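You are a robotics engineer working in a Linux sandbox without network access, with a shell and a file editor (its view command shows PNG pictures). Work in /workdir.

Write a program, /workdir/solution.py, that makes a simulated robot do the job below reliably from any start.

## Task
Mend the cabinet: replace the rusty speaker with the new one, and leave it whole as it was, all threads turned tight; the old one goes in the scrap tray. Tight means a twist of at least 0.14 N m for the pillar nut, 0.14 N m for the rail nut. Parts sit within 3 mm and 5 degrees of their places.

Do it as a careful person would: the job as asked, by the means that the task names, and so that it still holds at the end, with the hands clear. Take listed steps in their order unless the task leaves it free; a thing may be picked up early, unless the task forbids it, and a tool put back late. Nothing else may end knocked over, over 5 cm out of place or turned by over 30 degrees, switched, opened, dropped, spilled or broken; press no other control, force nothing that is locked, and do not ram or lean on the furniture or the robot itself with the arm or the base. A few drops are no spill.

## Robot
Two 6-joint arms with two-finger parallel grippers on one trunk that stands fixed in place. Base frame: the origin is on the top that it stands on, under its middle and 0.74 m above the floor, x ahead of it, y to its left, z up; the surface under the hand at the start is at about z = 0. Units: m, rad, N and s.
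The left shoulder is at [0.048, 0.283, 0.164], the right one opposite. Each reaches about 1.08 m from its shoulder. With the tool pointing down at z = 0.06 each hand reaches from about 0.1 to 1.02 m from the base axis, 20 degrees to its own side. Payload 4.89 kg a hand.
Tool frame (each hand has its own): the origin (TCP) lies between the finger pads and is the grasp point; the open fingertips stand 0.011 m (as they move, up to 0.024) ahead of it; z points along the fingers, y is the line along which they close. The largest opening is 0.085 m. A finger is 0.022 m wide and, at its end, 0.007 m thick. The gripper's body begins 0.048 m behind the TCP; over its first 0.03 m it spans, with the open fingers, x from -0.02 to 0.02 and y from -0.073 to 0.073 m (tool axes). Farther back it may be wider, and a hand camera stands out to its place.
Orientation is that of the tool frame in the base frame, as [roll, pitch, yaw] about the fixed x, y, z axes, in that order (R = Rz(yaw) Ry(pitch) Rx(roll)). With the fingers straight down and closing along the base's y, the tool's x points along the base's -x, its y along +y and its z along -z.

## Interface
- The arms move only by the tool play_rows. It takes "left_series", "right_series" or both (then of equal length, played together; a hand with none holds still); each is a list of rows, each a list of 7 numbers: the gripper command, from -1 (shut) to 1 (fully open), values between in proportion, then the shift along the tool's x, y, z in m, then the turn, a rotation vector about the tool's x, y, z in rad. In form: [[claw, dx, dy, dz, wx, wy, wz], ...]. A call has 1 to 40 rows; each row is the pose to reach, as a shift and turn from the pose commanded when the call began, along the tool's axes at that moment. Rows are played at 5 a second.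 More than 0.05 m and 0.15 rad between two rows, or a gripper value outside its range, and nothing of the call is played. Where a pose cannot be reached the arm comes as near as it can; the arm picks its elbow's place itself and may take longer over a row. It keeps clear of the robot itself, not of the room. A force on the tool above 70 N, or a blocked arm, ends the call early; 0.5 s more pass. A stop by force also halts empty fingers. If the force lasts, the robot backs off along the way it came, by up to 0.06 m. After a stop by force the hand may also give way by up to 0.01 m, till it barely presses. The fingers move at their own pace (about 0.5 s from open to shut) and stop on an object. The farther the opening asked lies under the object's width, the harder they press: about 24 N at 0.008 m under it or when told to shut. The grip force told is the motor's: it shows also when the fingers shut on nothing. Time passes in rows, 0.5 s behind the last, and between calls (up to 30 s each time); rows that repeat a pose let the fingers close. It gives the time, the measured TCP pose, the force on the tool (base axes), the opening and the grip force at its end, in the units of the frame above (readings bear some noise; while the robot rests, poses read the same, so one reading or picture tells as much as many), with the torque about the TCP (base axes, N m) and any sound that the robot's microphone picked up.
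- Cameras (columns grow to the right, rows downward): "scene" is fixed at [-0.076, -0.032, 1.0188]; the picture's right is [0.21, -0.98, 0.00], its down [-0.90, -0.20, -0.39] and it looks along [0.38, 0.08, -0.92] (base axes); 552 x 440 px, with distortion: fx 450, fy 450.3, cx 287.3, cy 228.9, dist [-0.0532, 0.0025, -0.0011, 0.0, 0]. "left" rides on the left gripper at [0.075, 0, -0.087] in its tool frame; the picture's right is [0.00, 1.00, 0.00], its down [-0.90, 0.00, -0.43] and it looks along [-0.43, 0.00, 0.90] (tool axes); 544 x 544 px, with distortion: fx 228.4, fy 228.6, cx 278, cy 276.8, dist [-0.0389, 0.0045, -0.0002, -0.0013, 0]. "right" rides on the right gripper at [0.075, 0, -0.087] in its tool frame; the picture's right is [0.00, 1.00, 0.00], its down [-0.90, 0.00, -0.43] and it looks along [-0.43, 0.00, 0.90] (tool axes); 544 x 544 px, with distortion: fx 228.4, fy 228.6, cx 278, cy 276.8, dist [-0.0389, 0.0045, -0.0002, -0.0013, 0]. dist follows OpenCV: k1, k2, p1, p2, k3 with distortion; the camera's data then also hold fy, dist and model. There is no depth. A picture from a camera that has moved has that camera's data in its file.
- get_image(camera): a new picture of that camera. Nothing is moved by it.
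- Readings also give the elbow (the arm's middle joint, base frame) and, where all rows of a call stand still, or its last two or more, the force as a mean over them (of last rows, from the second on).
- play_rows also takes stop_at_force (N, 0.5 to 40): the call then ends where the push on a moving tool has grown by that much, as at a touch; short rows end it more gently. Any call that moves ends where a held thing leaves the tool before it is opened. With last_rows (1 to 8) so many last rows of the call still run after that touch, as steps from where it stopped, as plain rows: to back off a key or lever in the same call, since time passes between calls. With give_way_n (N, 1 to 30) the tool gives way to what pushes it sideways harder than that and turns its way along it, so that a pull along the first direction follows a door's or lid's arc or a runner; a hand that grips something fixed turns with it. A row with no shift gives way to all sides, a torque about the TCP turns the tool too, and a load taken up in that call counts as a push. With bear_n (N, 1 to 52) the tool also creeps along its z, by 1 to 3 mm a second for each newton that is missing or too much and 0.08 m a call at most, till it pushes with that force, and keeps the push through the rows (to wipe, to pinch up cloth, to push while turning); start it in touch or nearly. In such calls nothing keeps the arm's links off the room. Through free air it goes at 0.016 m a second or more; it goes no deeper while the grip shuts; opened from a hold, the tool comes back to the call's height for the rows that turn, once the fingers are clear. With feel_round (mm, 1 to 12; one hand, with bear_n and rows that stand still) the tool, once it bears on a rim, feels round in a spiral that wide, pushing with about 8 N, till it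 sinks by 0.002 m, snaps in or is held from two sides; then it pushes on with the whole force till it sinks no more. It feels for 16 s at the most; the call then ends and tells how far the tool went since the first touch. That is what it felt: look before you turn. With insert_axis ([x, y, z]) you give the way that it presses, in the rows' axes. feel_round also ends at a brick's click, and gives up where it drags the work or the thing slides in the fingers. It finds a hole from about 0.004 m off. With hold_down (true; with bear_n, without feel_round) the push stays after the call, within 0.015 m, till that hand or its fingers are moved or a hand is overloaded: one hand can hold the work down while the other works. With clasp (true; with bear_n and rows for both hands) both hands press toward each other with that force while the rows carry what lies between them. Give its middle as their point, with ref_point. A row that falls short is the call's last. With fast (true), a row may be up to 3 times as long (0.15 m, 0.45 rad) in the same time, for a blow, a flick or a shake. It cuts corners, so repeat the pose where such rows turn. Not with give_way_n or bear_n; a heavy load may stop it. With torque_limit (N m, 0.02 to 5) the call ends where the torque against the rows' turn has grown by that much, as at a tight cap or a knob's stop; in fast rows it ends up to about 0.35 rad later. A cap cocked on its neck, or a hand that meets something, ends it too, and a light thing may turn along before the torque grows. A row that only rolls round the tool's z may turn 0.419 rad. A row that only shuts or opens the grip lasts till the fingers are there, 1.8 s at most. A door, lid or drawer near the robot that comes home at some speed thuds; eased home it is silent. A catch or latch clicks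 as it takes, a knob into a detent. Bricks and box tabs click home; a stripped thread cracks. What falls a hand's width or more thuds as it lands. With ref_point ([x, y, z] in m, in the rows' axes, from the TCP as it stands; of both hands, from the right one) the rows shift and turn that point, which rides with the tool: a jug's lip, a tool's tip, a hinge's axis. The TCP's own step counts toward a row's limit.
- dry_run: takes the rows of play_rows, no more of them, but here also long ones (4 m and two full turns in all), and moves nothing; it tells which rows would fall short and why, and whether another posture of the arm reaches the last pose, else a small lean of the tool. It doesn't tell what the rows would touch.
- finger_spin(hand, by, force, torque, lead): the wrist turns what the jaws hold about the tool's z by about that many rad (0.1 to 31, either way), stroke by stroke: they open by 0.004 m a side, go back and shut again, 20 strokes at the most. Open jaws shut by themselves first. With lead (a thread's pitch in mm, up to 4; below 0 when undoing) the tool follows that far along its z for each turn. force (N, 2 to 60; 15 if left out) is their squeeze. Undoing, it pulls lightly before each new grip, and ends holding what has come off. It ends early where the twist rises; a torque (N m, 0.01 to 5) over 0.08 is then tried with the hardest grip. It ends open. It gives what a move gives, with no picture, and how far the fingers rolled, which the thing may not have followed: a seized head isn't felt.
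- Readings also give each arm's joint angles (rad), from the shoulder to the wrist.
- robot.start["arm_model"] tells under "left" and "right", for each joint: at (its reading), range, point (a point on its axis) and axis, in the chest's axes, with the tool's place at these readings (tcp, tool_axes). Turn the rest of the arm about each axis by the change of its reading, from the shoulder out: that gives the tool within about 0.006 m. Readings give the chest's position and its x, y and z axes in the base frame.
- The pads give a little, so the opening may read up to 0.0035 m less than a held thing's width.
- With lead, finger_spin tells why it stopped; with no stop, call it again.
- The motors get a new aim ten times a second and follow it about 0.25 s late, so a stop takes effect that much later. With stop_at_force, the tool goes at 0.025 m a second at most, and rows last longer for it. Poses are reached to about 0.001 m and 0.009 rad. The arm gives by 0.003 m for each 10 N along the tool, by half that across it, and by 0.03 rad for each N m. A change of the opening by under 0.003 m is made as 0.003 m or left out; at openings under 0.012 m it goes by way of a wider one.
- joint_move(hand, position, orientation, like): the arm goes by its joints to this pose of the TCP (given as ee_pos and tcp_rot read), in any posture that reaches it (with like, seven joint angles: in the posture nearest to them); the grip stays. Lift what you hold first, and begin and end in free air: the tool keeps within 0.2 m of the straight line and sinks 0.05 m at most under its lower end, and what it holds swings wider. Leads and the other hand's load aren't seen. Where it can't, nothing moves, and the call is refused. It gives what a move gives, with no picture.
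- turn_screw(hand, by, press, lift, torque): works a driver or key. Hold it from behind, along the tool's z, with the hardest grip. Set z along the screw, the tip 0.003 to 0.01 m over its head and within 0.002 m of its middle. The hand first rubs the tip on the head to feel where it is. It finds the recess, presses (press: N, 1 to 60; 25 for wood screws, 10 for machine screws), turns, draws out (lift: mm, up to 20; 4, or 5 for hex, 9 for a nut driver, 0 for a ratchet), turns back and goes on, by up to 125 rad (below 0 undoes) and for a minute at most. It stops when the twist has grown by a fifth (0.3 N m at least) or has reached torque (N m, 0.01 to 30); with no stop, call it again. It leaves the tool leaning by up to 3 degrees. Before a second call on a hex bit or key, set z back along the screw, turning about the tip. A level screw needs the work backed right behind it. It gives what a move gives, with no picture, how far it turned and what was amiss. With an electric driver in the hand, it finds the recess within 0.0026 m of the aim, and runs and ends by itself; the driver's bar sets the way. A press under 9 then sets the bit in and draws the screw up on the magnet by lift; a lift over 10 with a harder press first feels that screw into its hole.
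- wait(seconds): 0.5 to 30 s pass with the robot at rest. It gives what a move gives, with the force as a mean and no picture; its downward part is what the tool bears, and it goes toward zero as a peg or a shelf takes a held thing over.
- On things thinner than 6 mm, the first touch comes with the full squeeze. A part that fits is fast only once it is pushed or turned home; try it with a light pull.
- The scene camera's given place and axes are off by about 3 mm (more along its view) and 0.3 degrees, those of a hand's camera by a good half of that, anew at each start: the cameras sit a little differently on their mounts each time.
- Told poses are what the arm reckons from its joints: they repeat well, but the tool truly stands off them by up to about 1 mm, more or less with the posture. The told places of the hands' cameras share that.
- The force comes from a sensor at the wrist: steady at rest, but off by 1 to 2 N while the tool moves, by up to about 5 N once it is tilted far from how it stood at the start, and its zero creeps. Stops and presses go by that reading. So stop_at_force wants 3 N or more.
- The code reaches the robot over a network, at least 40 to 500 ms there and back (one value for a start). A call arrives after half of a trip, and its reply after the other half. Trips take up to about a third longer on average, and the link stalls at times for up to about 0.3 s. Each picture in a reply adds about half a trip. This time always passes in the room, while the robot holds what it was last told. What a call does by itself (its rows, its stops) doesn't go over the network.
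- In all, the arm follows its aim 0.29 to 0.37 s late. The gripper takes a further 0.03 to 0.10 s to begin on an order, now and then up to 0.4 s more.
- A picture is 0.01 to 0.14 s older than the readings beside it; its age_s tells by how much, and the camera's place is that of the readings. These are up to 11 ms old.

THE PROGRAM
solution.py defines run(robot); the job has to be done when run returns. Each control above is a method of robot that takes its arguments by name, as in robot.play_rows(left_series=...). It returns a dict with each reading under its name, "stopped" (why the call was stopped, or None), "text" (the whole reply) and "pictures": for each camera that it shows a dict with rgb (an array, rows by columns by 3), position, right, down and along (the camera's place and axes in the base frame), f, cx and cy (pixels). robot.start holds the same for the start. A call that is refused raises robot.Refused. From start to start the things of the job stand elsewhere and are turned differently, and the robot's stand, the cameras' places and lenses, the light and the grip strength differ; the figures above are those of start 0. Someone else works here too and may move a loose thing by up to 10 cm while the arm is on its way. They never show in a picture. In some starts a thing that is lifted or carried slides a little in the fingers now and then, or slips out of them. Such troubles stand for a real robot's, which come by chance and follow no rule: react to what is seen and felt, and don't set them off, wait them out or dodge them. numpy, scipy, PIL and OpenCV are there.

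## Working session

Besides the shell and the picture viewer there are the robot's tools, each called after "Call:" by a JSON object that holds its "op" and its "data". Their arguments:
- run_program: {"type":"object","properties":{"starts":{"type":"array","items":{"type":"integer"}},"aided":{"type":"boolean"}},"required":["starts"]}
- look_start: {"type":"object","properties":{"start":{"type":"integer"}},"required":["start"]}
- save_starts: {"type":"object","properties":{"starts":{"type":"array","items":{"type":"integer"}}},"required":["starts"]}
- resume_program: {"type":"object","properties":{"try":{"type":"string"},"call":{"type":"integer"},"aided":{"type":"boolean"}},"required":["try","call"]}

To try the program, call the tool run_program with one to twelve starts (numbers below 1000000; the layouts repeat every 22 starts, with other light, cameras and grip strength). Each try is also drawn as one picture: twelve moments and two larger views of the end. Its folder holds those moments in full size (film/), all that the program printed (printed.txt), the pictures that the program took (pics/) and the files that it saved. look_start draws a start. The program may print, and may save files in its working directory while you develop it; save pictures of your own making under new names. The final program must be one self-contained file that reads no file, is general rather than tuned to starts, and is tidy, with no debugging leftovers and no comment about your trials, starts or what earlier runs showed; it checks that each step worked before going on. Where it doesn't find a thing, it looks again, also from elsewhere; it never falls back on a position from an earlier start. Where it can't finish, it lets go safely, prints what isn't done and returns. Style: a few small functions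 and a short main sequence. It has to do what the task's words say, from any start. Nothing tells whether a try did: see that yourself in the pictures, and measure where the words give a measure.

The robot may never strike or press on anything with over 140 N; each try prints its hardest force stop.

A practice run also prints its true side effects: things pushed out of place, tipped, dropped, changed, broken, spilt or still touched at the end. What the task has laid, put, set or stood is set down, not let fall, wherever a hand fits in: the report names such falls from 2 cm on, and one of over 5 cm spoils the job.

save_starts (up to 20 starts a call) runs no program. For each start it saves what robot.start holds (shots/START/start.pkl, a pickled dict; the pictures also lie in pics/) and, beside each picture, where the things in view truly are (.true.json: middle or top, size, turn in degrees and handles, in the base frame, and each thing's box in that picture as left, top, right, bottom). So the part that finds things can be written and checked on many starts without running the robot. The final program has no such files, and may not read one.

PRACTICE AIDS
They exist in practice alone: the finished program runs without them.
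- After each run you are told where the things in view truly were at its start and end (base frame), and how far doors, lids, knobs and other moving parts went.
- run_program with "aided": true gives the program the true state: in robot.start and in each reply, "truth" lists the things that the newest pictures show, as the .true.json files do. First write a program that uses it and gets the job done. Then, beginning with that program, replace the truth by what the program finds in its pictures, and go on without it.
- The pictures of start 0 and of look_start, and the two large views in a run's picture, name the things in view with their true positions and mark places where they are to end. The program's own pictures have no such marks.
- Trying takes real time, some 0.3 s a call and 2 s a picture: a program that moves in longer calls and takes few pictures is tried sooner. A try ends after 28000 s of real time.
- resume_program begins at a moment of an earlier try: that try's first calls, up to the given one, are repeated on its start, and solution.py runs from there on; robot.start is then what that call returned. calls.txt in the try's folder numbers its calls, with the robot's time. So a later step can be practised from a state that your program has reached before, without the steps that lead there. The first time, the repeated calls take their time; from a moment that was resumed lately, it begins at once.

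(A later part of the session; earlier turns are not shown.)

View /workdir/runs/032_start108/pics/640_right.png

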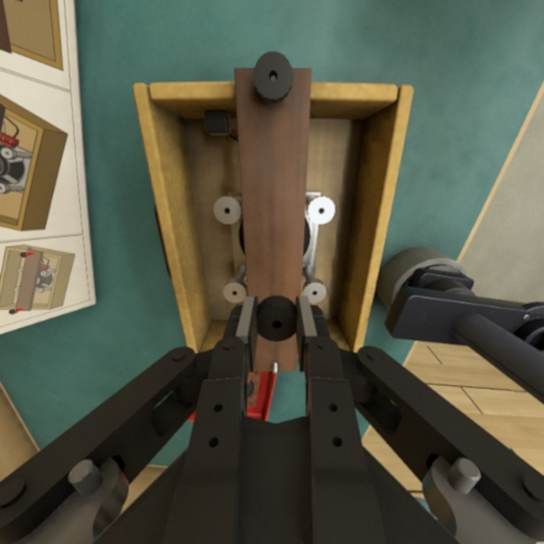

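View /workdir/runs/033_start120/film.png

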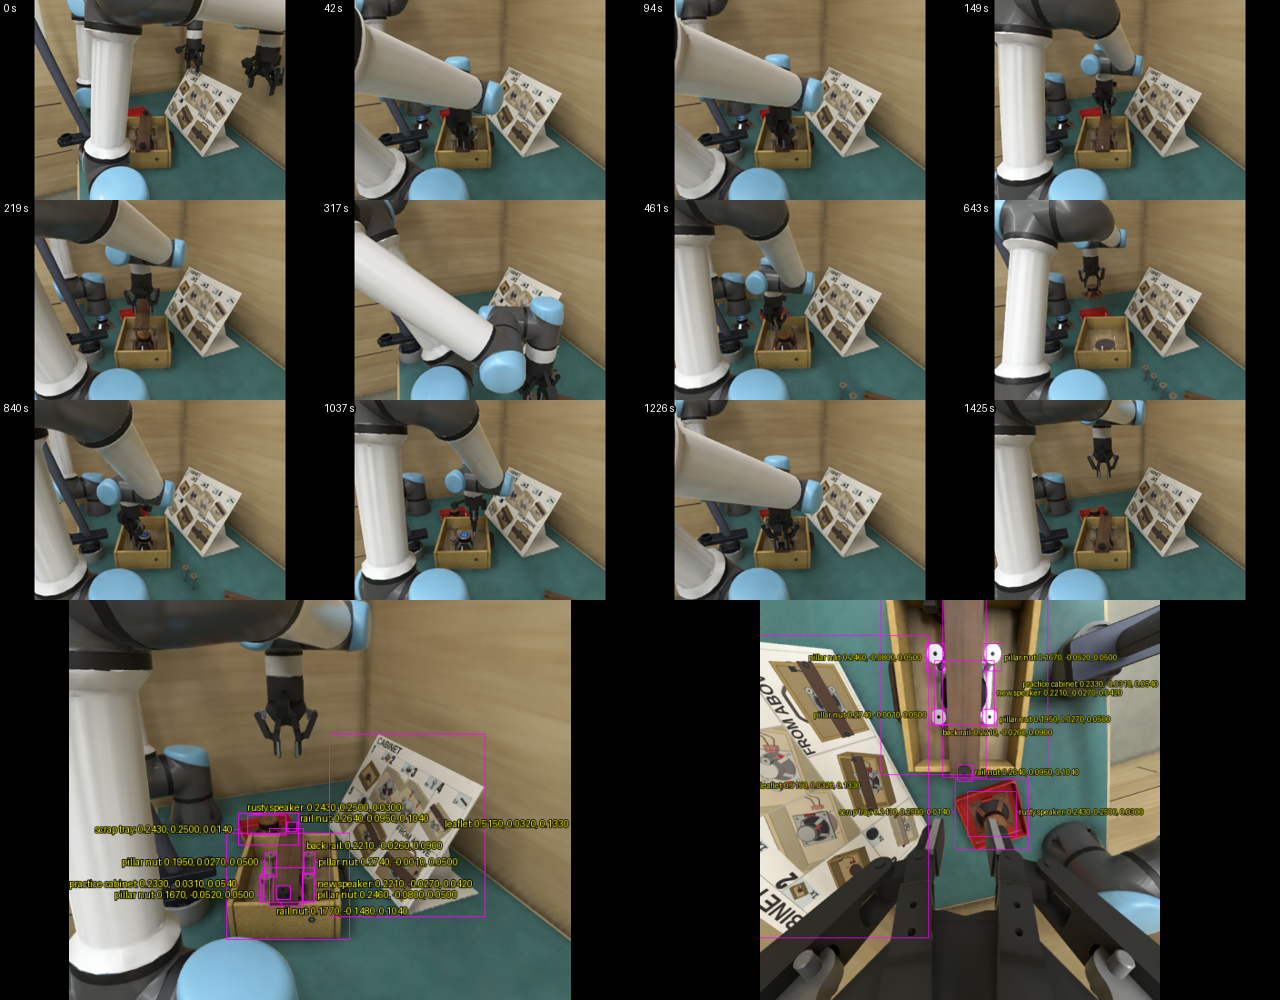

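Call:
{"op": "run_program", "data": {"starts": [121,122,123,124,125,126,127,128,129,130,131,132]}}

```text
start 121: the program ran to its end; ended at 1310 s after 637 calls; force stops 0; side effects: none; picture: runs/034_start121/film.png
truly, at the start (base frame, m): practice cabinet middle [0.207, -0.043, 0.054], turned -101.0 degrees; new speaker middle [0.06, 0.194, 0.026], turned -69.0 degrees; back rail middle [0.195, -0.041, 0.09], turned -101.0 degrees; pillar nut middle [0.161, 0.008, 0.05], turned -101.0 degrees; pillar nut middle [0.244, -0.008, 0.05], turned -101.0 degrees; pillar nut middle [0.145, -0.074, 0.05], turned -101.0 degrees; pillar nut middle [0.228, -0.09, 0.05], turned -101.0 degrees; rail nut middle [0.219, 0.086, 0.104], turned -101.0 degrees; rail nut middle [0.17, -0.168, 0.104], turned -101.0 degrees; rusty speaker middle [0.195, -0.041, 0.042], turned -101.0 degrees; scrap tray top [0.243, 0.25, 0.004], turned -90.0 degrees; leaflet middle [0.504, -0.068, 0.133], turned -92.0 degrees; scrap tray middle [0.243, 0.25, 0.014], turned -90.0 degrees
truly, at the end (base frame, m): practice cabinet middle [0.206, -0.045, 0.054], turned -101.0 degrees; new speaker middle [0.194, -0.042, 0.042], turned -101.0 degrees; back rail middle [0.194, -0.043, 0.09], turned -101.0 degrees; pillar nut middle [0.16, 0.007, 0.05], turned -109.0 degrees; pillar nut middle [0.243, -0.009, 0.05], turned -90.0 degrees; pillar nut middle [0.144, -0.076, 0.05], turned -83.0 degrees; pillar nut middle [0.227, -0.092, 0.05], turned -88.0 degrees; rail nut middle [0.218, 0.084, 0.104], turned -124.0 degrees; rail nut middle [0.169, -0.169, 0.104], turned -97.0 degrees; rusty speaker middle [0.243, 0.249, 0.03], turned -90.0 degrees; scrap tray middle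 [0.243, 0.25, 0.014], turned -90.0 degrees; leaflet middle [0.504, -0.068, 0.133], turned -92.0 degrees
the rusty speaker slipped out of the fingers
A pillar nut is tight at 0.24 N m.
A pillar nut is tight at 0.27 N m.
A pillar nut is tight at 0.26 N m.
A pillar nut is tight at 0.25 N m.
A rail nut is tight at 0.24 N m.
A rail nut is tight at 0.29 N m.
The speaker is replaced and all nuts are tight.

start 122: the program ran to its end; ended at 1398 s after 616 calls; force stops 0; side effects: none; picture: runs/034_start122/film.png
truly, at the start (base frame, m): practice cabinet middle [0.223, -0.008, 0.054], turned -87.0 degrees; new speaker middle [0.047, 0.23, 0.026], turned -86.0 degrees; back rail middle [0.21, -0.009, 0.09], turned -87.0 degrees; pillar nut middle [0.166, 0.031, 0.05], turned -87.0 degrees; pillar nut middle [0.25, 0.035, 0.05], turned -87.0 degrees; pillar nut middle [0.17, -0.053, 0.05], turned -87.0 degrees; pillar nut middle [0.254, -0.048, 0.05], turned -87.0 degrees; rail nut middle [0.203, 0.12, 0.104], turned -87.0 degrees; rail nut middle [0.217, -0.138, 0.104], turned -87.0 degrees; rusty speaker middle [0.21, -0.009, 0.042], turned -87.0 degrees; scrap tray top [0.243, 0.25, 0.004], turned -90.0 degrees; leaflet middle [0.53, 0.04, 0.133], turned -100.0 degrees; scrap tray middle [0.243, 0.25, 0.014], turned -90.0 degrees
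truly, at the end (base frame, m): practice cabinet middle [0.22, -0.011, 0.054], turned -88.0 degrees; new speaker middle [0.207, -0.012, 0.042], turned -88.0 degrees; back rail middle [0.206, -0.012, 0.09], turned -88.0 degrees; pillar nut middle [0.163, 0.029, 0.05], turned -69.0 degrees; pillar nut middle [0.247, 0.032, 0.05], turned -43.0 degrees; pillar nut middle [0.167, -0.055, 0.05], turned -65.0 degrees; pillar nut middle [0.251, -0.052, 0.05], turned -41.0 degrees; rail nut middle [0.202, 0.117, 0.104], turned -73.0 degrees; rail nut middle [0.212, -0.14, 0.104], turned -45.0 degrees; rusty speaker middle [0.244, 0.249, 0.03], turned -90.0 degrees; scrap tray top [0.243, 0.25, 0.004], turned -90.0 degrees; scrap tray middle [0.243, 0.25, 0.014], turned -90.0 degrees; leaflet middle [0.53, 0.04, 0.133], turned -100.0 degrees
A pillar nut is tight at 0.25 N m.
A pillar nut is tight at 0.24 N m.
A pillar nut is tight at 0.30 N m.
A pillar nut is tight at 0.29 N m.
A rail nut is tight at 0.25 N m.
A rail nut is tight at 0.30 N m.
The speaker is replaced and all nuts are tight.

start 123: the program ran to its end; ended at 1366 s after 635 calls; force stops 0; side effects: none; picture: runs/034_start123/film.png
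truly, at the start (base frame, m): practice cabinet middle [0.197, -0.017, 0.054], turned -81.0 degrees; back rail middle [0.185, -0.019, 0.09], turned -81.0 degrees; pillar nut middle [0.137, 0.016, 0.05], turned -81.0 degrees; pillar nut middle [0.22, 0.029, 0.05], turned -81.0 degrees; pillar nut middle [0.15, -0.067, 0.05], turned -81.0 degrees; pillar nut middle [0.233, -0.054, 0.05], turned -81.0 degrees; rail nut middle [0.165, 0.108, 0.104], turned -81.0 degrees; rail nut middle [0.205, -0.146, 0.104], turned -81.0 degrees; rusty speaker middle [0.185, -0.019, 0.042], turned -81.0 degrees; scrap tray top [0.243, 0.25, 0.004], turned -90.0 degrees; leaflet middle [0.518, -0.056, 0.133], turned -79.0 degrees
truly, at the end (base frame, m): practice cabinet middle [0.194, -0.019, 0.054], turned -81.0 degrees; new speaker middle [0.182, -0.021, 0.042], turned -81.0 degrees; back rail middle [0.182, -0.022, 0.09], turned -81.0 degrees; pillar nut middle [0.134, 0.014, 0.05], turned -70.0 degrees; pillar nut middle [0.217, 0.027, 0.05], turned -64.0 degrees; pillar nut middle [0.146, -0.069, 0.05], turned -43.0 degrees; pillar nut middle [0.229, -0.056, 0.05], turned -43.0 degrees; rail nut middle [0.162, 0.106, 0.104], turned -64.0 degrees; rail nut middle [0.201, -0.149, 0.104], turned -49.0 degrees; rusty speaker middle [0.242, 0.249, 0.03], turned -90.0 degrees; scrap tray top [0.243, 0.25, 0.004], turned -90.0 degrees; scrap tray middle [0.243, 0.25, 0.014], turned -90.0 degrees; leaflet middle [0.518, -0.056, 0.133], turned -79.0 degrees
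A pillar nut is tight at 0.26 N m.
A pillar nut is tight at 0.26 N m.
A pillar nut is tight at 0.24 N m.
A pillar nut is tight at 0.24 N m.
A rail nut is tight at 0.24 N m.
A rail nut is tight at 0.25 N m.
The speaker is replaced and all nuts are tight.

start 124: the program ran to its end; ended at 1535 s after 615 calls; force stops 0; side effects: none; picture: runs/034_start124/film.png
truly, at the start (base frame, m): practice cabinet middle [0.187, -0.047, 0.054], turned -91.0 degrees; new speaker middle [0.059, 0.238, 0.026], turned -44.0 degrees; back rail middle [0.174, -0.047, 0.09], turned -91.0 degrees; pillar nut middle [0.133, -0.005, 0.05], turned -91.0 degrees; pillar nut middle [0.217, -0.006, 0.05], turned -91.0 degrees; pillar nut middle [0.132, -0.089, 0.05], turned -91.0 degrees; pillar nut middle [0.216, -0.09, 0.05], turned -91.0 degrees; rail nut middle [0.176, 0.082, 0.104], turned -91.0 degrees; rail nut middle [0.173, -0.176, 0.104], turned -91.0 degrees; rusty speaker middle [0.174, -0.047, 0.042], turned -91.0 degrees; scrap tray top [0.243, 0.25, 0.004], turned -90.0 degrees; leaflet middle [0.549, -0.137, 0.133], turned -94.0 degrees
truly, at the end (base frame, m): practice cabinet middle [0.184, -0.049, 0.054], turned -91.0 degrees; new speaker middle [0.172, -0.049, 0.042], turned -90.0 degrees; back rail middle [0.172, -0.049, 0.09], turned -90.0 degrees; pillar nut middle [0.13, -0.006, 0.05], turned -73.0 degrees; pillar nut middle [0.214, -0.007, 0.05], turned -81.0 degrees; pillar nut middle [0.129, -0.09, 0.05], turned -76.0 degrees; pillar nut middle [0.213, -0.091, 0.05], turned -72.0 degrees; rail nut middle [0.173, 0.08, 0.104], turned -81.0 degrees; rail nut middle [0.17, -0.178, 0.104], turned -68.0 degrees; rusty speaker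 middle [0.244, 0.25, 0.03], turned -90.0 degrees; scrap tray middle [0.243, 0.25, 0.014], turned -90.0 degrees
A pillar nut is tight at 0.28 N m.
A pillar nut is tight at 0.29 N m.
A pillar nut is tight at 0.28 N m.
A pillar nut is tight at 0.24 N m.
A rail nut is tight at 0.27 N m.
A rail nut is tight at 0.24 N m.
The speaker is replaced and all nuts are tight.

start 125: the program ran to its end; ended at 1351 s after 624 calls; force stops 0; side effects: none; picture: runs/034_start125/film.png
truly, at the start (base frame, m): practice cabinet middle [0.216, -0.032, 0.054], turned -97.0 degrees; new speaker middle [0.029, 0.207, 0.026], turned -87.0 degrees; back rail middle [0.204, -0.031, 0.09], turned -97.0 degrees; pillar nut middle [0.167, 0.016, 0.05], turned -97.0 degrees; pillar nut middle [0.251, 0.006, 0.05], turned -97.0 degrees; pillar nut middle [0.157, -0.067, 0.05], turned -97.0 degrees; pillar nut middle [0.241, -0.078, 0.05], turned -97.0 degrees; rail nut middle [0.219, 0.097, 0.104], turned -97.0 degrees; rail nut middle [0.188, -0.159, 0.104], turned -97.0 degrees; rusty speaker middle [0.204, -0.031, 0.042], turned -97.0 degrees; scrap tray top [0.243, 0.25, 0.004], turned -90.0 degrees; leaflet middle [0.512, -0.075, 0.133], turned -77.0 degrees
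truly, at the end (base frame, m): practice cabinet middle [0.214, -0.035, 0.054], turned -97.0 degrees; new speaker middle [0.201, -0.033, 0.042], turned -97.0 degrees; back rail middle [0.202, -0.033, 0.09], turned -97.0 degrees; pillar nut middle [0.165, 0.013, 0.05], turned -81.0 degrees; pillar nut middle [0.248, 0.003, 0.05], turned -81.0 degrees; pillar nut middle [0.155, -0.071, 0.05], turned -79.0 degrees; pillar nut middle [0.238, -0.08, 0.05], turned -73.0 degrees; rail nut middle [0.217, 0.094, 0.104], turned -90.0 degrees; rail nut middle [0.186, -0.162, 0.104], turned -85.0 degrees; rusty speaker middle [0.243, 0.251, 0.03], turned -90.0 degrees; scrap tray middle [0.243, 0.25, 0.014], turned -90.0 degrees; leaflet middle [0.512, -0.075, 0.133], turned -77.0 degrees
A pillar nut is tight at 0.26 N m.
A pillar nut is tight at 0.25 N m.
A pillar nut is tight at 0.27 N m.
A pillar nut is tight at 0.30 N m.
A rail nut is tight at 0.28 N m.
A rail nut is tight at 0.33 N m.
The speaker is replaced and all nuts are tight.

start 126: the program ran to its end; ended at 1337 s after 609 calls; force stops 0; side effects: none; picture: runs/034_start126/film.png
truly, at the start (base frame, m): practice cabinet middle [0.201, -0.047, 0.054], turned -89.0 degrees; new speaker middle [0.07, 0.19, 0.026], turned -99.0 degrees; back rail middle [0.188, -0.047, 0.09], turned -89.0 degrees; pillar nut middle [0.145, -0.006, 0.05], turned -89.0 degrees; pillar nut middle [0.229, -0.004, 0.05], turned -89.0 degrees; pillar nut middle [0.147, -0.09, 0.05], turned -89.0 degrees; pillar nut middle [0.231, -0.088, 0.05], turned -89.0 degrees; rail nut middle [0.185, 0.082, 0.104], turned -89.0 degrees; rail nut middle [0.191, -0.176, 0.104], turned -89.0 degrees; rusty speaker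 middle [0.188, -0.047, 0.042], turned -89.0 degrees; scrap tray top [0.243, 0.25, 0.004], turned -90.0 degrees; leaflet middle [0.548, 0.067, 0.133], turned -92.0 degrees
truly, at the end (base frame, m): practice cabinet middle [0.199, -0.05, 0.054], turned -89.0 degrees; new speaker middle [0.186, -0.051, 0.042], turned -89.0 degrees; back rail middle [0.186, -0.051, 0.09], turned -89.0 degrees; pillar nut middle [0.143, -0.009, 0.05], turned -82.0 degrees; pillar nut middle [0.227, -0.008, 0.05], turned -80.0 degrees; pillar nut middle [0.145, -0.093, 0.05], turned -67.0 degrees; pillar nut middle [0.229, -0.092, 0.05], turned -66.0 degrees; rail nut middle [0.184, 0.078, 0.104], turned -81.0 degrees; rail nut middle [0.188, -0.179, 0.104], turned -68.0 degrees; rusty speaker middle [0.244, 0.249, 0.03], turned -90.0 degrees; scrap tray middle [0.243, 0.25, 0.014], turned -90.0 degrees; leaflet middle [0.548, 0.067, 0.133], turned -92.0 degrees
A pillar nut is tight at 0.24 N m.
A pillar nut is tight at 0.24 N m.
A pillar nut is tight at 0.26 N m.
A pillar nut is tight at 0.24 N m.
A rail nut is tight at 0.31 N m.
A rail nut is tight at 0.30 N m.
The speaker is replaced and all nuts are tight.

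start 127: the program ran to its end; ended at 1403 s after 625 calls; force stops 0; side effects: none; picture: runs/034_start127/film.png
truly, at the start (base frame, m): practice cabinet middle [0.204, -0.055, 0.054], turned -97.0 degrees; new speaker middle [0.063, 0.197, 0.026], turned -78.0 degrees; back rail middle [0.192, -0.054, 0.09], turned -97.0 degrees; pillar nut middle [0.155, -0.007, 0.05], turned -97.0 degrees; pillar nut middle [0.238, -0.017, 0.05], turned -97.0 degrees; pillar nut middle [0.145, -0.09, 0.05], turned -97.0 degrees; pillar nut middle [0.228, -0.1, 0.05], turned -97.0 degrees; rail nut middle [0.207, 0.074, 0.104], turned -97.0 degrees; rail nut middle [0.176, -0.182, 0.104], turned -97.0 degrees; rusty speaker middle [0.192, -0.054, 0.042], turned -97.0 degrees; scrap tray top [0.243, 0.25, 0.004], turned -90.0 degrees; leaflet middle [0.548, -0.001, 0.133], turned -84.0 degrees; scrap tray middle [0.243, 0.25, 0.014], turned -90.0 degrees
truly, at the end (base frame, m): practice cabinet middle [0.202, -0.058, 0.054], turned -97.0 degrees; new speaker middle [0.189, -0.057, 0.042], turned -96.0 degrees; back rail middle [0.189, -0.057, 0.09], turned -97.0 degrees; pillar nut middle [0.153, -0.01, 0.05], turned -83.0 degrees; pillar nut middle [0.236, -0.02, 0.05], turned -98.0 degrees; pillar nut middle [0.143, -0.094, 0.05], turned -103.0 degrees; pillar nut middle [0.226, -0.103, 0.05], turned -76.0 degrees; rail nut middle [0.204, 0.072, 0.104], turned -92.0 degrees; rail nut middle [0.175, -0.185, 0.104], turned -66.0 degrees; rusty speaker middle [0.241, 0.25, 0.03], turned -90.0 degrees; scrap tray top [0.243, 0.25, 0.004], turned -90.0 degrees; scrap tray middle [0.243, 0.25, 0.014], turned -90.0 degrees; leaflet middle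 [0.548, -0.001, 0.133], turned -84.0 degrees
A pillar nut is tight at 0.26 N m.
A pillar nut is tight at 0.25 N m.
A pillar nut is tight at 0.26 N m.
A pillar nut is tight at 0.25 N m.
A rail nut is tight at 0.30 N m.
A rail nut is tight at 0.29 N m.
The speaker is replaced and all nuts are tight.

start 128: the program ran to its end; ended at 1580 s after 610 calls; force stops 0; side effects: none; picture: runs/034_start128/film.png
truly, at the start (base frame, m): practice cabinet middle [0.204, -0.012, 0.054], turned -92.0 degrees; new speaker middle [0.072, 0.261, 0.026], turned -92.0 degrees; back rail middle [0.191, -0.012, 0.09], turned -92.0 degrees; pillar nut middle [0.151, 0.032, 0.05], turned -92.0 degrees; pillar nut middle [0.235, 0.029, 0.05], turned -92.0 degrees; pillar nut middle [0.148, -0.052, 0.05], turned -92.0 degrees; pillar nut middle [0.231, -0.055, 0.05], turned -92.0 degrees; rail nut middle [0.196, 0.117, 0.104], turned -92.0 degrees; rail nut middle [0.186, -0.14, 0.104], turned -92.0 degrees; rusty speaker middle [0.191, -0.012, 0.042], turned -92.0 degrees; scrap tray top [0.243, 0.25, 0.004], turned -90.0 degrees; leaflet middle [0.539, -0.083, 0.133], turned -87.0 degrees
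truly, at the end (base frame, m): practice cabinet middle [0.202, -0.014, 0.054], turned -92.0 degrees; new speaker middle [0.189, -0.013, 0.042], turned -92.0 degrees; back rail middle [0.189, -0.014, 0.09], turned -92.0 degrees; pillar nut middle [0.149, 0.03, 0.05], turned -72.0 degrees; pillar nut middle [0.233, 0.027, 0.05], turned -99.0 degrees; pillar nut middle [0.146, -0.054, 0.05], turned -93.0 degrees; pillar nut middle [0.23, -0.057, 0.05], turned -70.0 degrees; rail nut middle [0.194, 0.116, 0.104], turned -95.0 degrees; rail nut middle [0.185, -0.142, 0.104], turned -91.0 degrees; rusty speaker middle [0.243, 0.249, 0.03], turned -90.0 degrees; scrap tray middle [0.243, 0.25, 0.014], turned -90.0 degrees; leaflet middle [0.539, -0.083, 0.133], turned -87.0 degrees
A pillar nut is tight at 0.27 N m.
A pillar nut is tight at 0.26 N m.
A pillar nut is tight at 0.25 N m.
A pillar nut is tight at 0.30 N m.
A rail nut is tight at 0.25 N m.
A rail nut is tight at 0.28 N m.
The speaker is replaced and all nuts are tight.

start 129: the program ran to its end; ended at 1466 s after 618 calls; force stops 0; side effects: none; picture: runs/034_start129/film.png
truly, at the start (base frame, m): practice cabinet middle [0.225, -0.016, 0.054], turned -91.0 degrees; new speaker middle [0.029, 0.23, 0.026], turned -86.0 degrees; back rail middle [0.212, -0.015, 0.09], turned -91.0 degrees; pillar nut middle [0.171, 0.027, 0.05], turned -91.0 degrees; pillar nut middle [0.255, 0.026, 0.05], turned -91.0 degrees; pillar nut middle [0.169, -0.057, 0.05], turned -91.0 degrees; pillar nut middle [0.253, -0.058, 0.05], turned -91.0 degrees; rail nut middle [0.214, 0.114, 0.104], turned -91.0 degrees; rail nut middle [0.21, -0.144, 0.104], turned -91.0 degrees; rusty speaker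 middle [0.212, -0.015, 0.042], turned -91.0 degrees; leaflet middle [0.5, -0.026, 0.133], turned -79.0 degrees
truly, at the end (base frame, m): practice cabinet middle [0.223, -0.017, 0.054], turned -91.0 degrees; new speaker middle [0.21, -0.017, 0.042], turned -91.0 degrees; back rail middle [0.21, -0.017, 0.09], turned -91.0 degrees; pillar nut middle [0.169, 0.026, 0.05], turned -72.0 degrees; pillar nut middle [0.253, 0.024, 0.05], turned -72.0 degrees; pillar nut middle [0.167, -0.058, 0.05], turned -75.0 degrees; pillar nut middle [0.251, -0.06, 0.05], turned -75.0 degrees; rail nut middle [0.213, 0.112, 0.104], turned -97.0 degrees; rail nut middle [0.207, -0.146, 0.104], turned -63.0 degrees; rusty speaker middle [0.242, 0.249, 0.03], turned -90.0 degrees; scrap tray middle [0.243, 0.25, 0.014], turned -90.0 degrees; leaflet middle [0.5, -0.026, 0.133], turned -79.0 degrees
A pillar nut is tight at 0.25 N m.
A pillar nut is tight at 0.27 N m.
A pillar nut is tight at 0.25 N m.
A pillar nut is tight at 0.24 N m.
A rail nut is tight at 0.28 N m.
A rail nut is tight at 0.31 N m.
The speaker is replaced and all nuts are tight.

start 130: the program ran to its end; ended at 1714 s after 647 calls; force stops 0; side effects: none; picture: runs/034_start130/film.png
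truly, at the start (base frame, m): practice cabinet middle [0.218, -0.036, 0.054], turned -81.0 degrees; new speaker middle [0.061, 0.23, 0.026], turned -56.0 degrees; back rail middle [0.205, -0.038, 0.09], turned -81.0 degrees; pillar nut middle [0.157, -0.003, 0.05], turned -81.0 degrees; pillar nut middle [0.24, 0.01, 0.05], turned -81.0 degrees; pillar nut middle [0.17, -0.086, 0.05], turned -81.0 degrees; pillar nut middle [0.253, -0.073, 0.05], turned -81.0 degrees; rail nut middle [0.185, 0.09, 0.104], turned -81.0 degrees; rail nut middle [0.225, -0.165, 0.104], turned -81.0 degrees; rusty speaker middle [0.205, -0.038, 0.042], turned -81.0 degrees; scrap tray top [0.243, 0.25, 0.004], turned -90.0 degrees; leaflet middle [0.524, -0.114, 0.133], turned -96.0 degrees; scrap tray middle [0.243, 0.25, 0.014], turned -90.0 degrees
truly, at the end (base frame, m): practice cabinet middle [0.215, -0.038, 0.054], turned -81.0 degrees; new speaker middle [0.203, -0.04, 0.042], turned -81.0 degrees; back rail middle [0.203, -0.04, 0.09], turned -81.0 degrees; pillar nut middle [0.155, -0.005, 0.05], turned -65.0 degrees; pillar nut middle [0.238, 0.008, 0.05], turned -36.0 degrees; pillar nut middle [0.167, -0.088, 0.05], turned -59.0 degrees; pillar nut middle [0.25, -0.075, 0.05], turned -38.0 degrees; rail nut middle [0.183, 0.088, 0.104], turned -67.0 degrees; rail nut middle [0.222, -0.167, 0.104], turned -42.0 degrees; rusty speaker middle [0.243, 0.249, 0.03], turned -90.0 degrees; scrap tray top [0.243, 0.25, 0.004], turned -90.0 degrees; scrap tray middle [0.243, 0.25, 0.014], turned -90.0 degrees; leaflet middle [0.524, -0.114, 0.133], turned -96.0 degrees
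the rail slipped out of the fingers
A pillar nut is tight at 0.25 N m.
A pillar nut is tight at 0.25 N m.
A pillar nut is tight at 0.28 N m.
A pillar nut is tight at 0.26 N m.
A rail nut is tight at 0.26 N m.
A rail nut is tight at 0.27 N m.
The speaker is replaced and all nuts are tight.

start 131: the program ran to its end; ended at 1462 s after 674 calls; force stops 0; side effects: none; picture: runs/034_start131/film.png
truly, at the start (base frame, m): practice cabinet middle [0.228, -0.035, 0.054], turned -109.0 degrees; new speaker middle [0.063, 0.245, 0.026], turned -102.0 degrees; back rail middle [0.216, -0.031, 0.09], turned -109.0 degrees; pillar nut middle [0.191, 0.023, 0.05], turned -109.0 degrees; pillar nut middle [0.27, -0.005, 0.05], turned -109.0 degrees; pillar nut middle [0.163, -0.057, 0.05], turned -109.0 degrees; pillar nut middle [0.242, -0.084, 0.05], turned -109.0 degrees; rail nut middle [0.259, 0.091, 0.104], turned -109.0 degrees; rail nut middle [0.174, -0.153, 0.104], turned -109.0 degrees; rusty speaker middle [0.216, -0.031, 0.042], turned -109.0 degrees; scrap tray top [0.243, 0.25, 0.004], turned -90.0 degrees; leaflet middle [0.526, -0.079, 0.133], turned -96.0 degrees
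truly, at the end (base frame, m): practice cabinet middle [0.225, -0.037, 0.054], turned -109.0 degrees; new speaker middle [0.214, -0.032, 0.042], turned -109.0 degrees; back rail middle [0.213, -0.032, 0.09], turned -109.0 degrees; pillar nut middle [0.188, 0.021, 0.05], turned -108.0 degrees; pillar nut middle [0.267, -0.007, 0.05], turned -88.0 degrees; pillar nut middle [0.16, -0.059, 0.05], turned -108.0 degrees; pillar nut middle [0.239, -0.086, 0.05], turned -108.0 degrees; rail nut middle [0.256, 0.089, 0.104], turned -117.0 degrees; rail nut middle [0.171, -0.155, 0.104], turned -93.0 degrees; rusty speaker middle [0.243, 0.25, 0.03], turned -90.0 degrees; scrap tray middle [0.243, 0.25, 0.014], turned -90.0 degrees; leaflet middle [0.526, -0.079, 0.133], turned -96.0 degrees
A pillar nut is tight at 0.20 N m.
A pillar nut is tight at 0.21 N m.
A pillar nut is tight at 0.20 N m.
A pillar nut is tight at 0.20 N m.
A rail nut is tight at 0.23 N m.
A rail nut is tight at 0.23 N m.
The speaker is replaced and all nuts are tight.

start 132: the program ran to its end; ended at 1394 s after 652 calls; force stops 0; side effects: none; picture: runs/034_start132/film.png
truly, at the start (base frame, m): practice cabinet middle [0.2, -0.043, 0.054], turned -96.0 degrees; new speaker middle [0.081, 0.194, 0.026], turned -62.0 degrees; back rail middle [0.187, -0.042, 0.09], turned -96.0 degrees; pillar nut middle [0.15, 0.004, 0.05], turned -96.0 degrees; pillar nut middle [0.233, -0.004, 0.05], turned -96.0 degrees; pillar nut middle [0.141, -0.079, 0.05], turned -96.0 degrees; pillar nut middle [0.225, -0.088, 0.05], turned -96.0 degrees; rail nut middle [0.2, 0.087, 0.104], turned -96.0 degrees; rail nut middle [0.174, -0.17, 0.104], turned -96.0 degrees; rusty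 speaker middle [0.187, -0.042, 0.042], turned -96.0 degrees; scrap tray top [0.243, 0.25, 0.004], turned -90.0 degrees; leaflet middle [0.521, 0.088, 0.133], turned -104.0 degrees; scrap tray middle [0.243, 0.25, 0.014], turned -90.0 degrees
truly, at the end (base frame, m): practice cabinet middle [0.198, -0.044, 0.054], turned -96.0 degrees; new speaker middle [0.186, -0.043, 0.042], turned -96.0 degrees; back rail middle [0.185, -0.043, 0.09], turned -96.0 degrees; pillar nut middle [0.148, 0.003, 0.05], turned -96.0 degrees; pillar nut middle [0.231, -0.006, 0.05], turned -75.0 degrees; pillar nut middle [0.139, -0.081, 0.05], turned -75.0 degrees; pillar nut middle [0.223, -0.089, 0.05], turned -75.0 degrees; rail nut middle [0.198, 0.085, 0.104], turned -81.0 degrees; rail nut middle [0.172, -0.171, 0.104], turned -88.0 degrees; rusty speaker middle [0.242, 0.25, 0.03], turned -90.0 degrees; scrap tray middle [0.243, 0.25, 0.014], turned -90.0 degrees; leaflet middle [0.521, 0.088, 0.133], turned -104.0 degrees
A pillar nut is tight at 0.21 N m.
A pillar nut is tight at 0.21 N m.
A pillar nut is tight at 0.20 N m.
A pillar nut is tight at 0.20 N m.
A rail nut is tight at 0.27 N m.
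A rail nut is tight at 0.21 N m.
The speaker is replaced and all nuts are tight.
```

View /workdir/runs/034_start130/film.png

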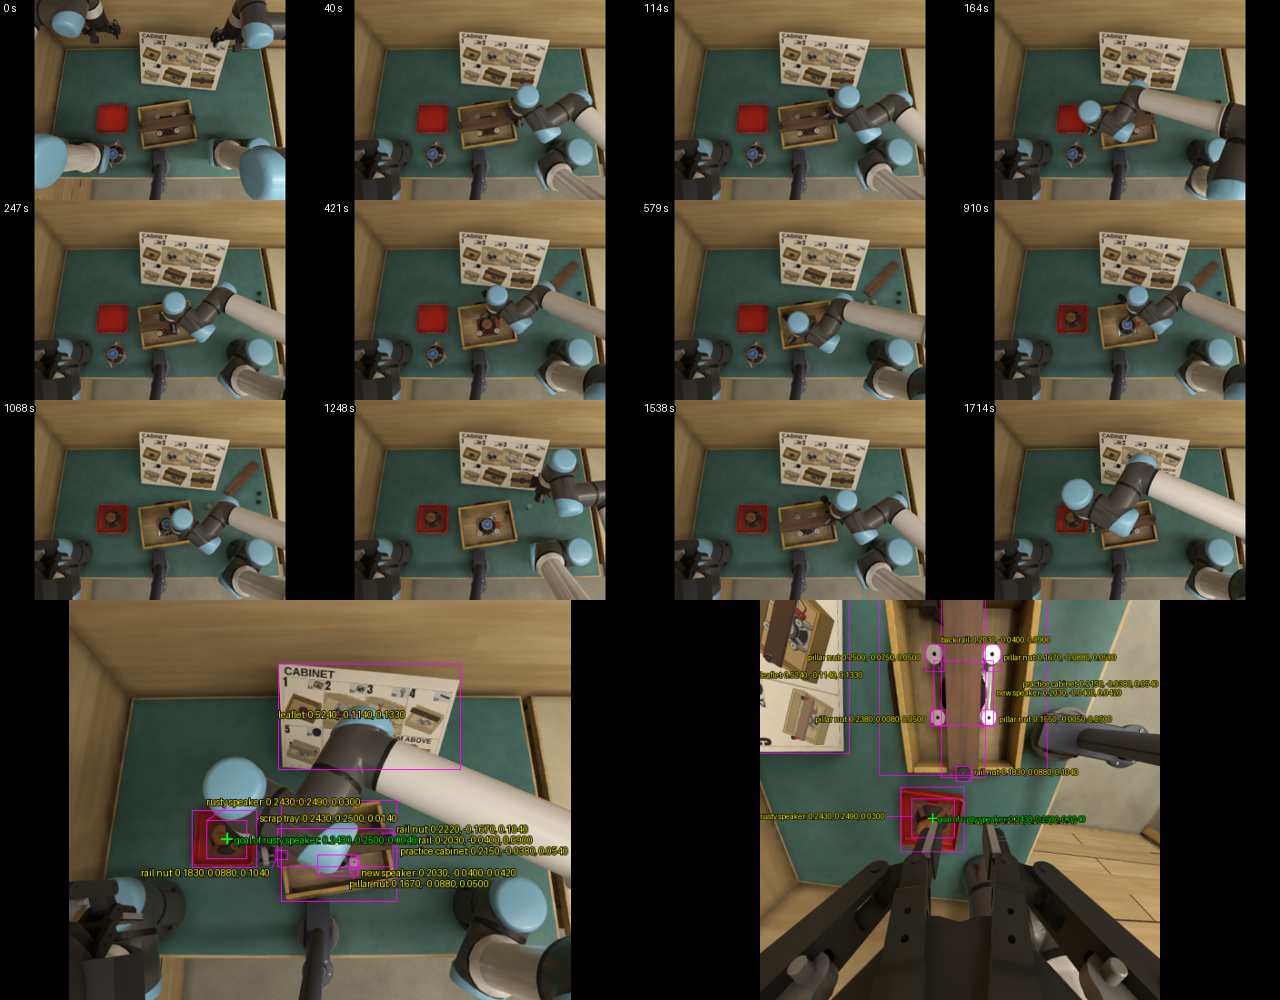

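```bash
cd /workdir; cmp solution.py runs/034_start132/solution.py && cmp solution.py runs/032_start97/solution.py && echo "same file in all three batches"; grep -n -i -E "open\(|truth|pickle|log\(|debug|trial|\.save|imwrite" solution.py; grep -n "print(" solution.py; cat runs/03[234]_start*/printed.txt | grep -o "0\.[0-9]* N m" | sort | sed -n '1p;$p'; cat runs/03[234]_start*/printed.txt | grep -v "tight at" | sort | uniq -c
```

```text
same file in all three batches
172:    return grey(rgb) * (1 + np.clip(np.log((rgb[..., 2] + 5) / 60), 0, 1)) / 2
331:    light = np.log(view.colours(points).mean(-1) + 8)
984:                    print(trouble)
1079:            print(f"A {part.name} is tight at {tighten(hand, kind):.2f} N m.")
1095:                print(trouble)
1130:        print("The speaker is replaced and all nuts are tight.")
1132:        print(f"Stopped: {trouble}. Not done:", ", ".join(f"{action.__name__} {part.name}" for action, part in steps))
1136:        print(f"The hand could not be cleared: {trouble}.")
0.20 N m
0.33 N m
     36 The speaker is replaced and all nuts are tight.
      3 the rail slipped out of the fingers
      3 the rusty speaker slipped out of the fingers
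```

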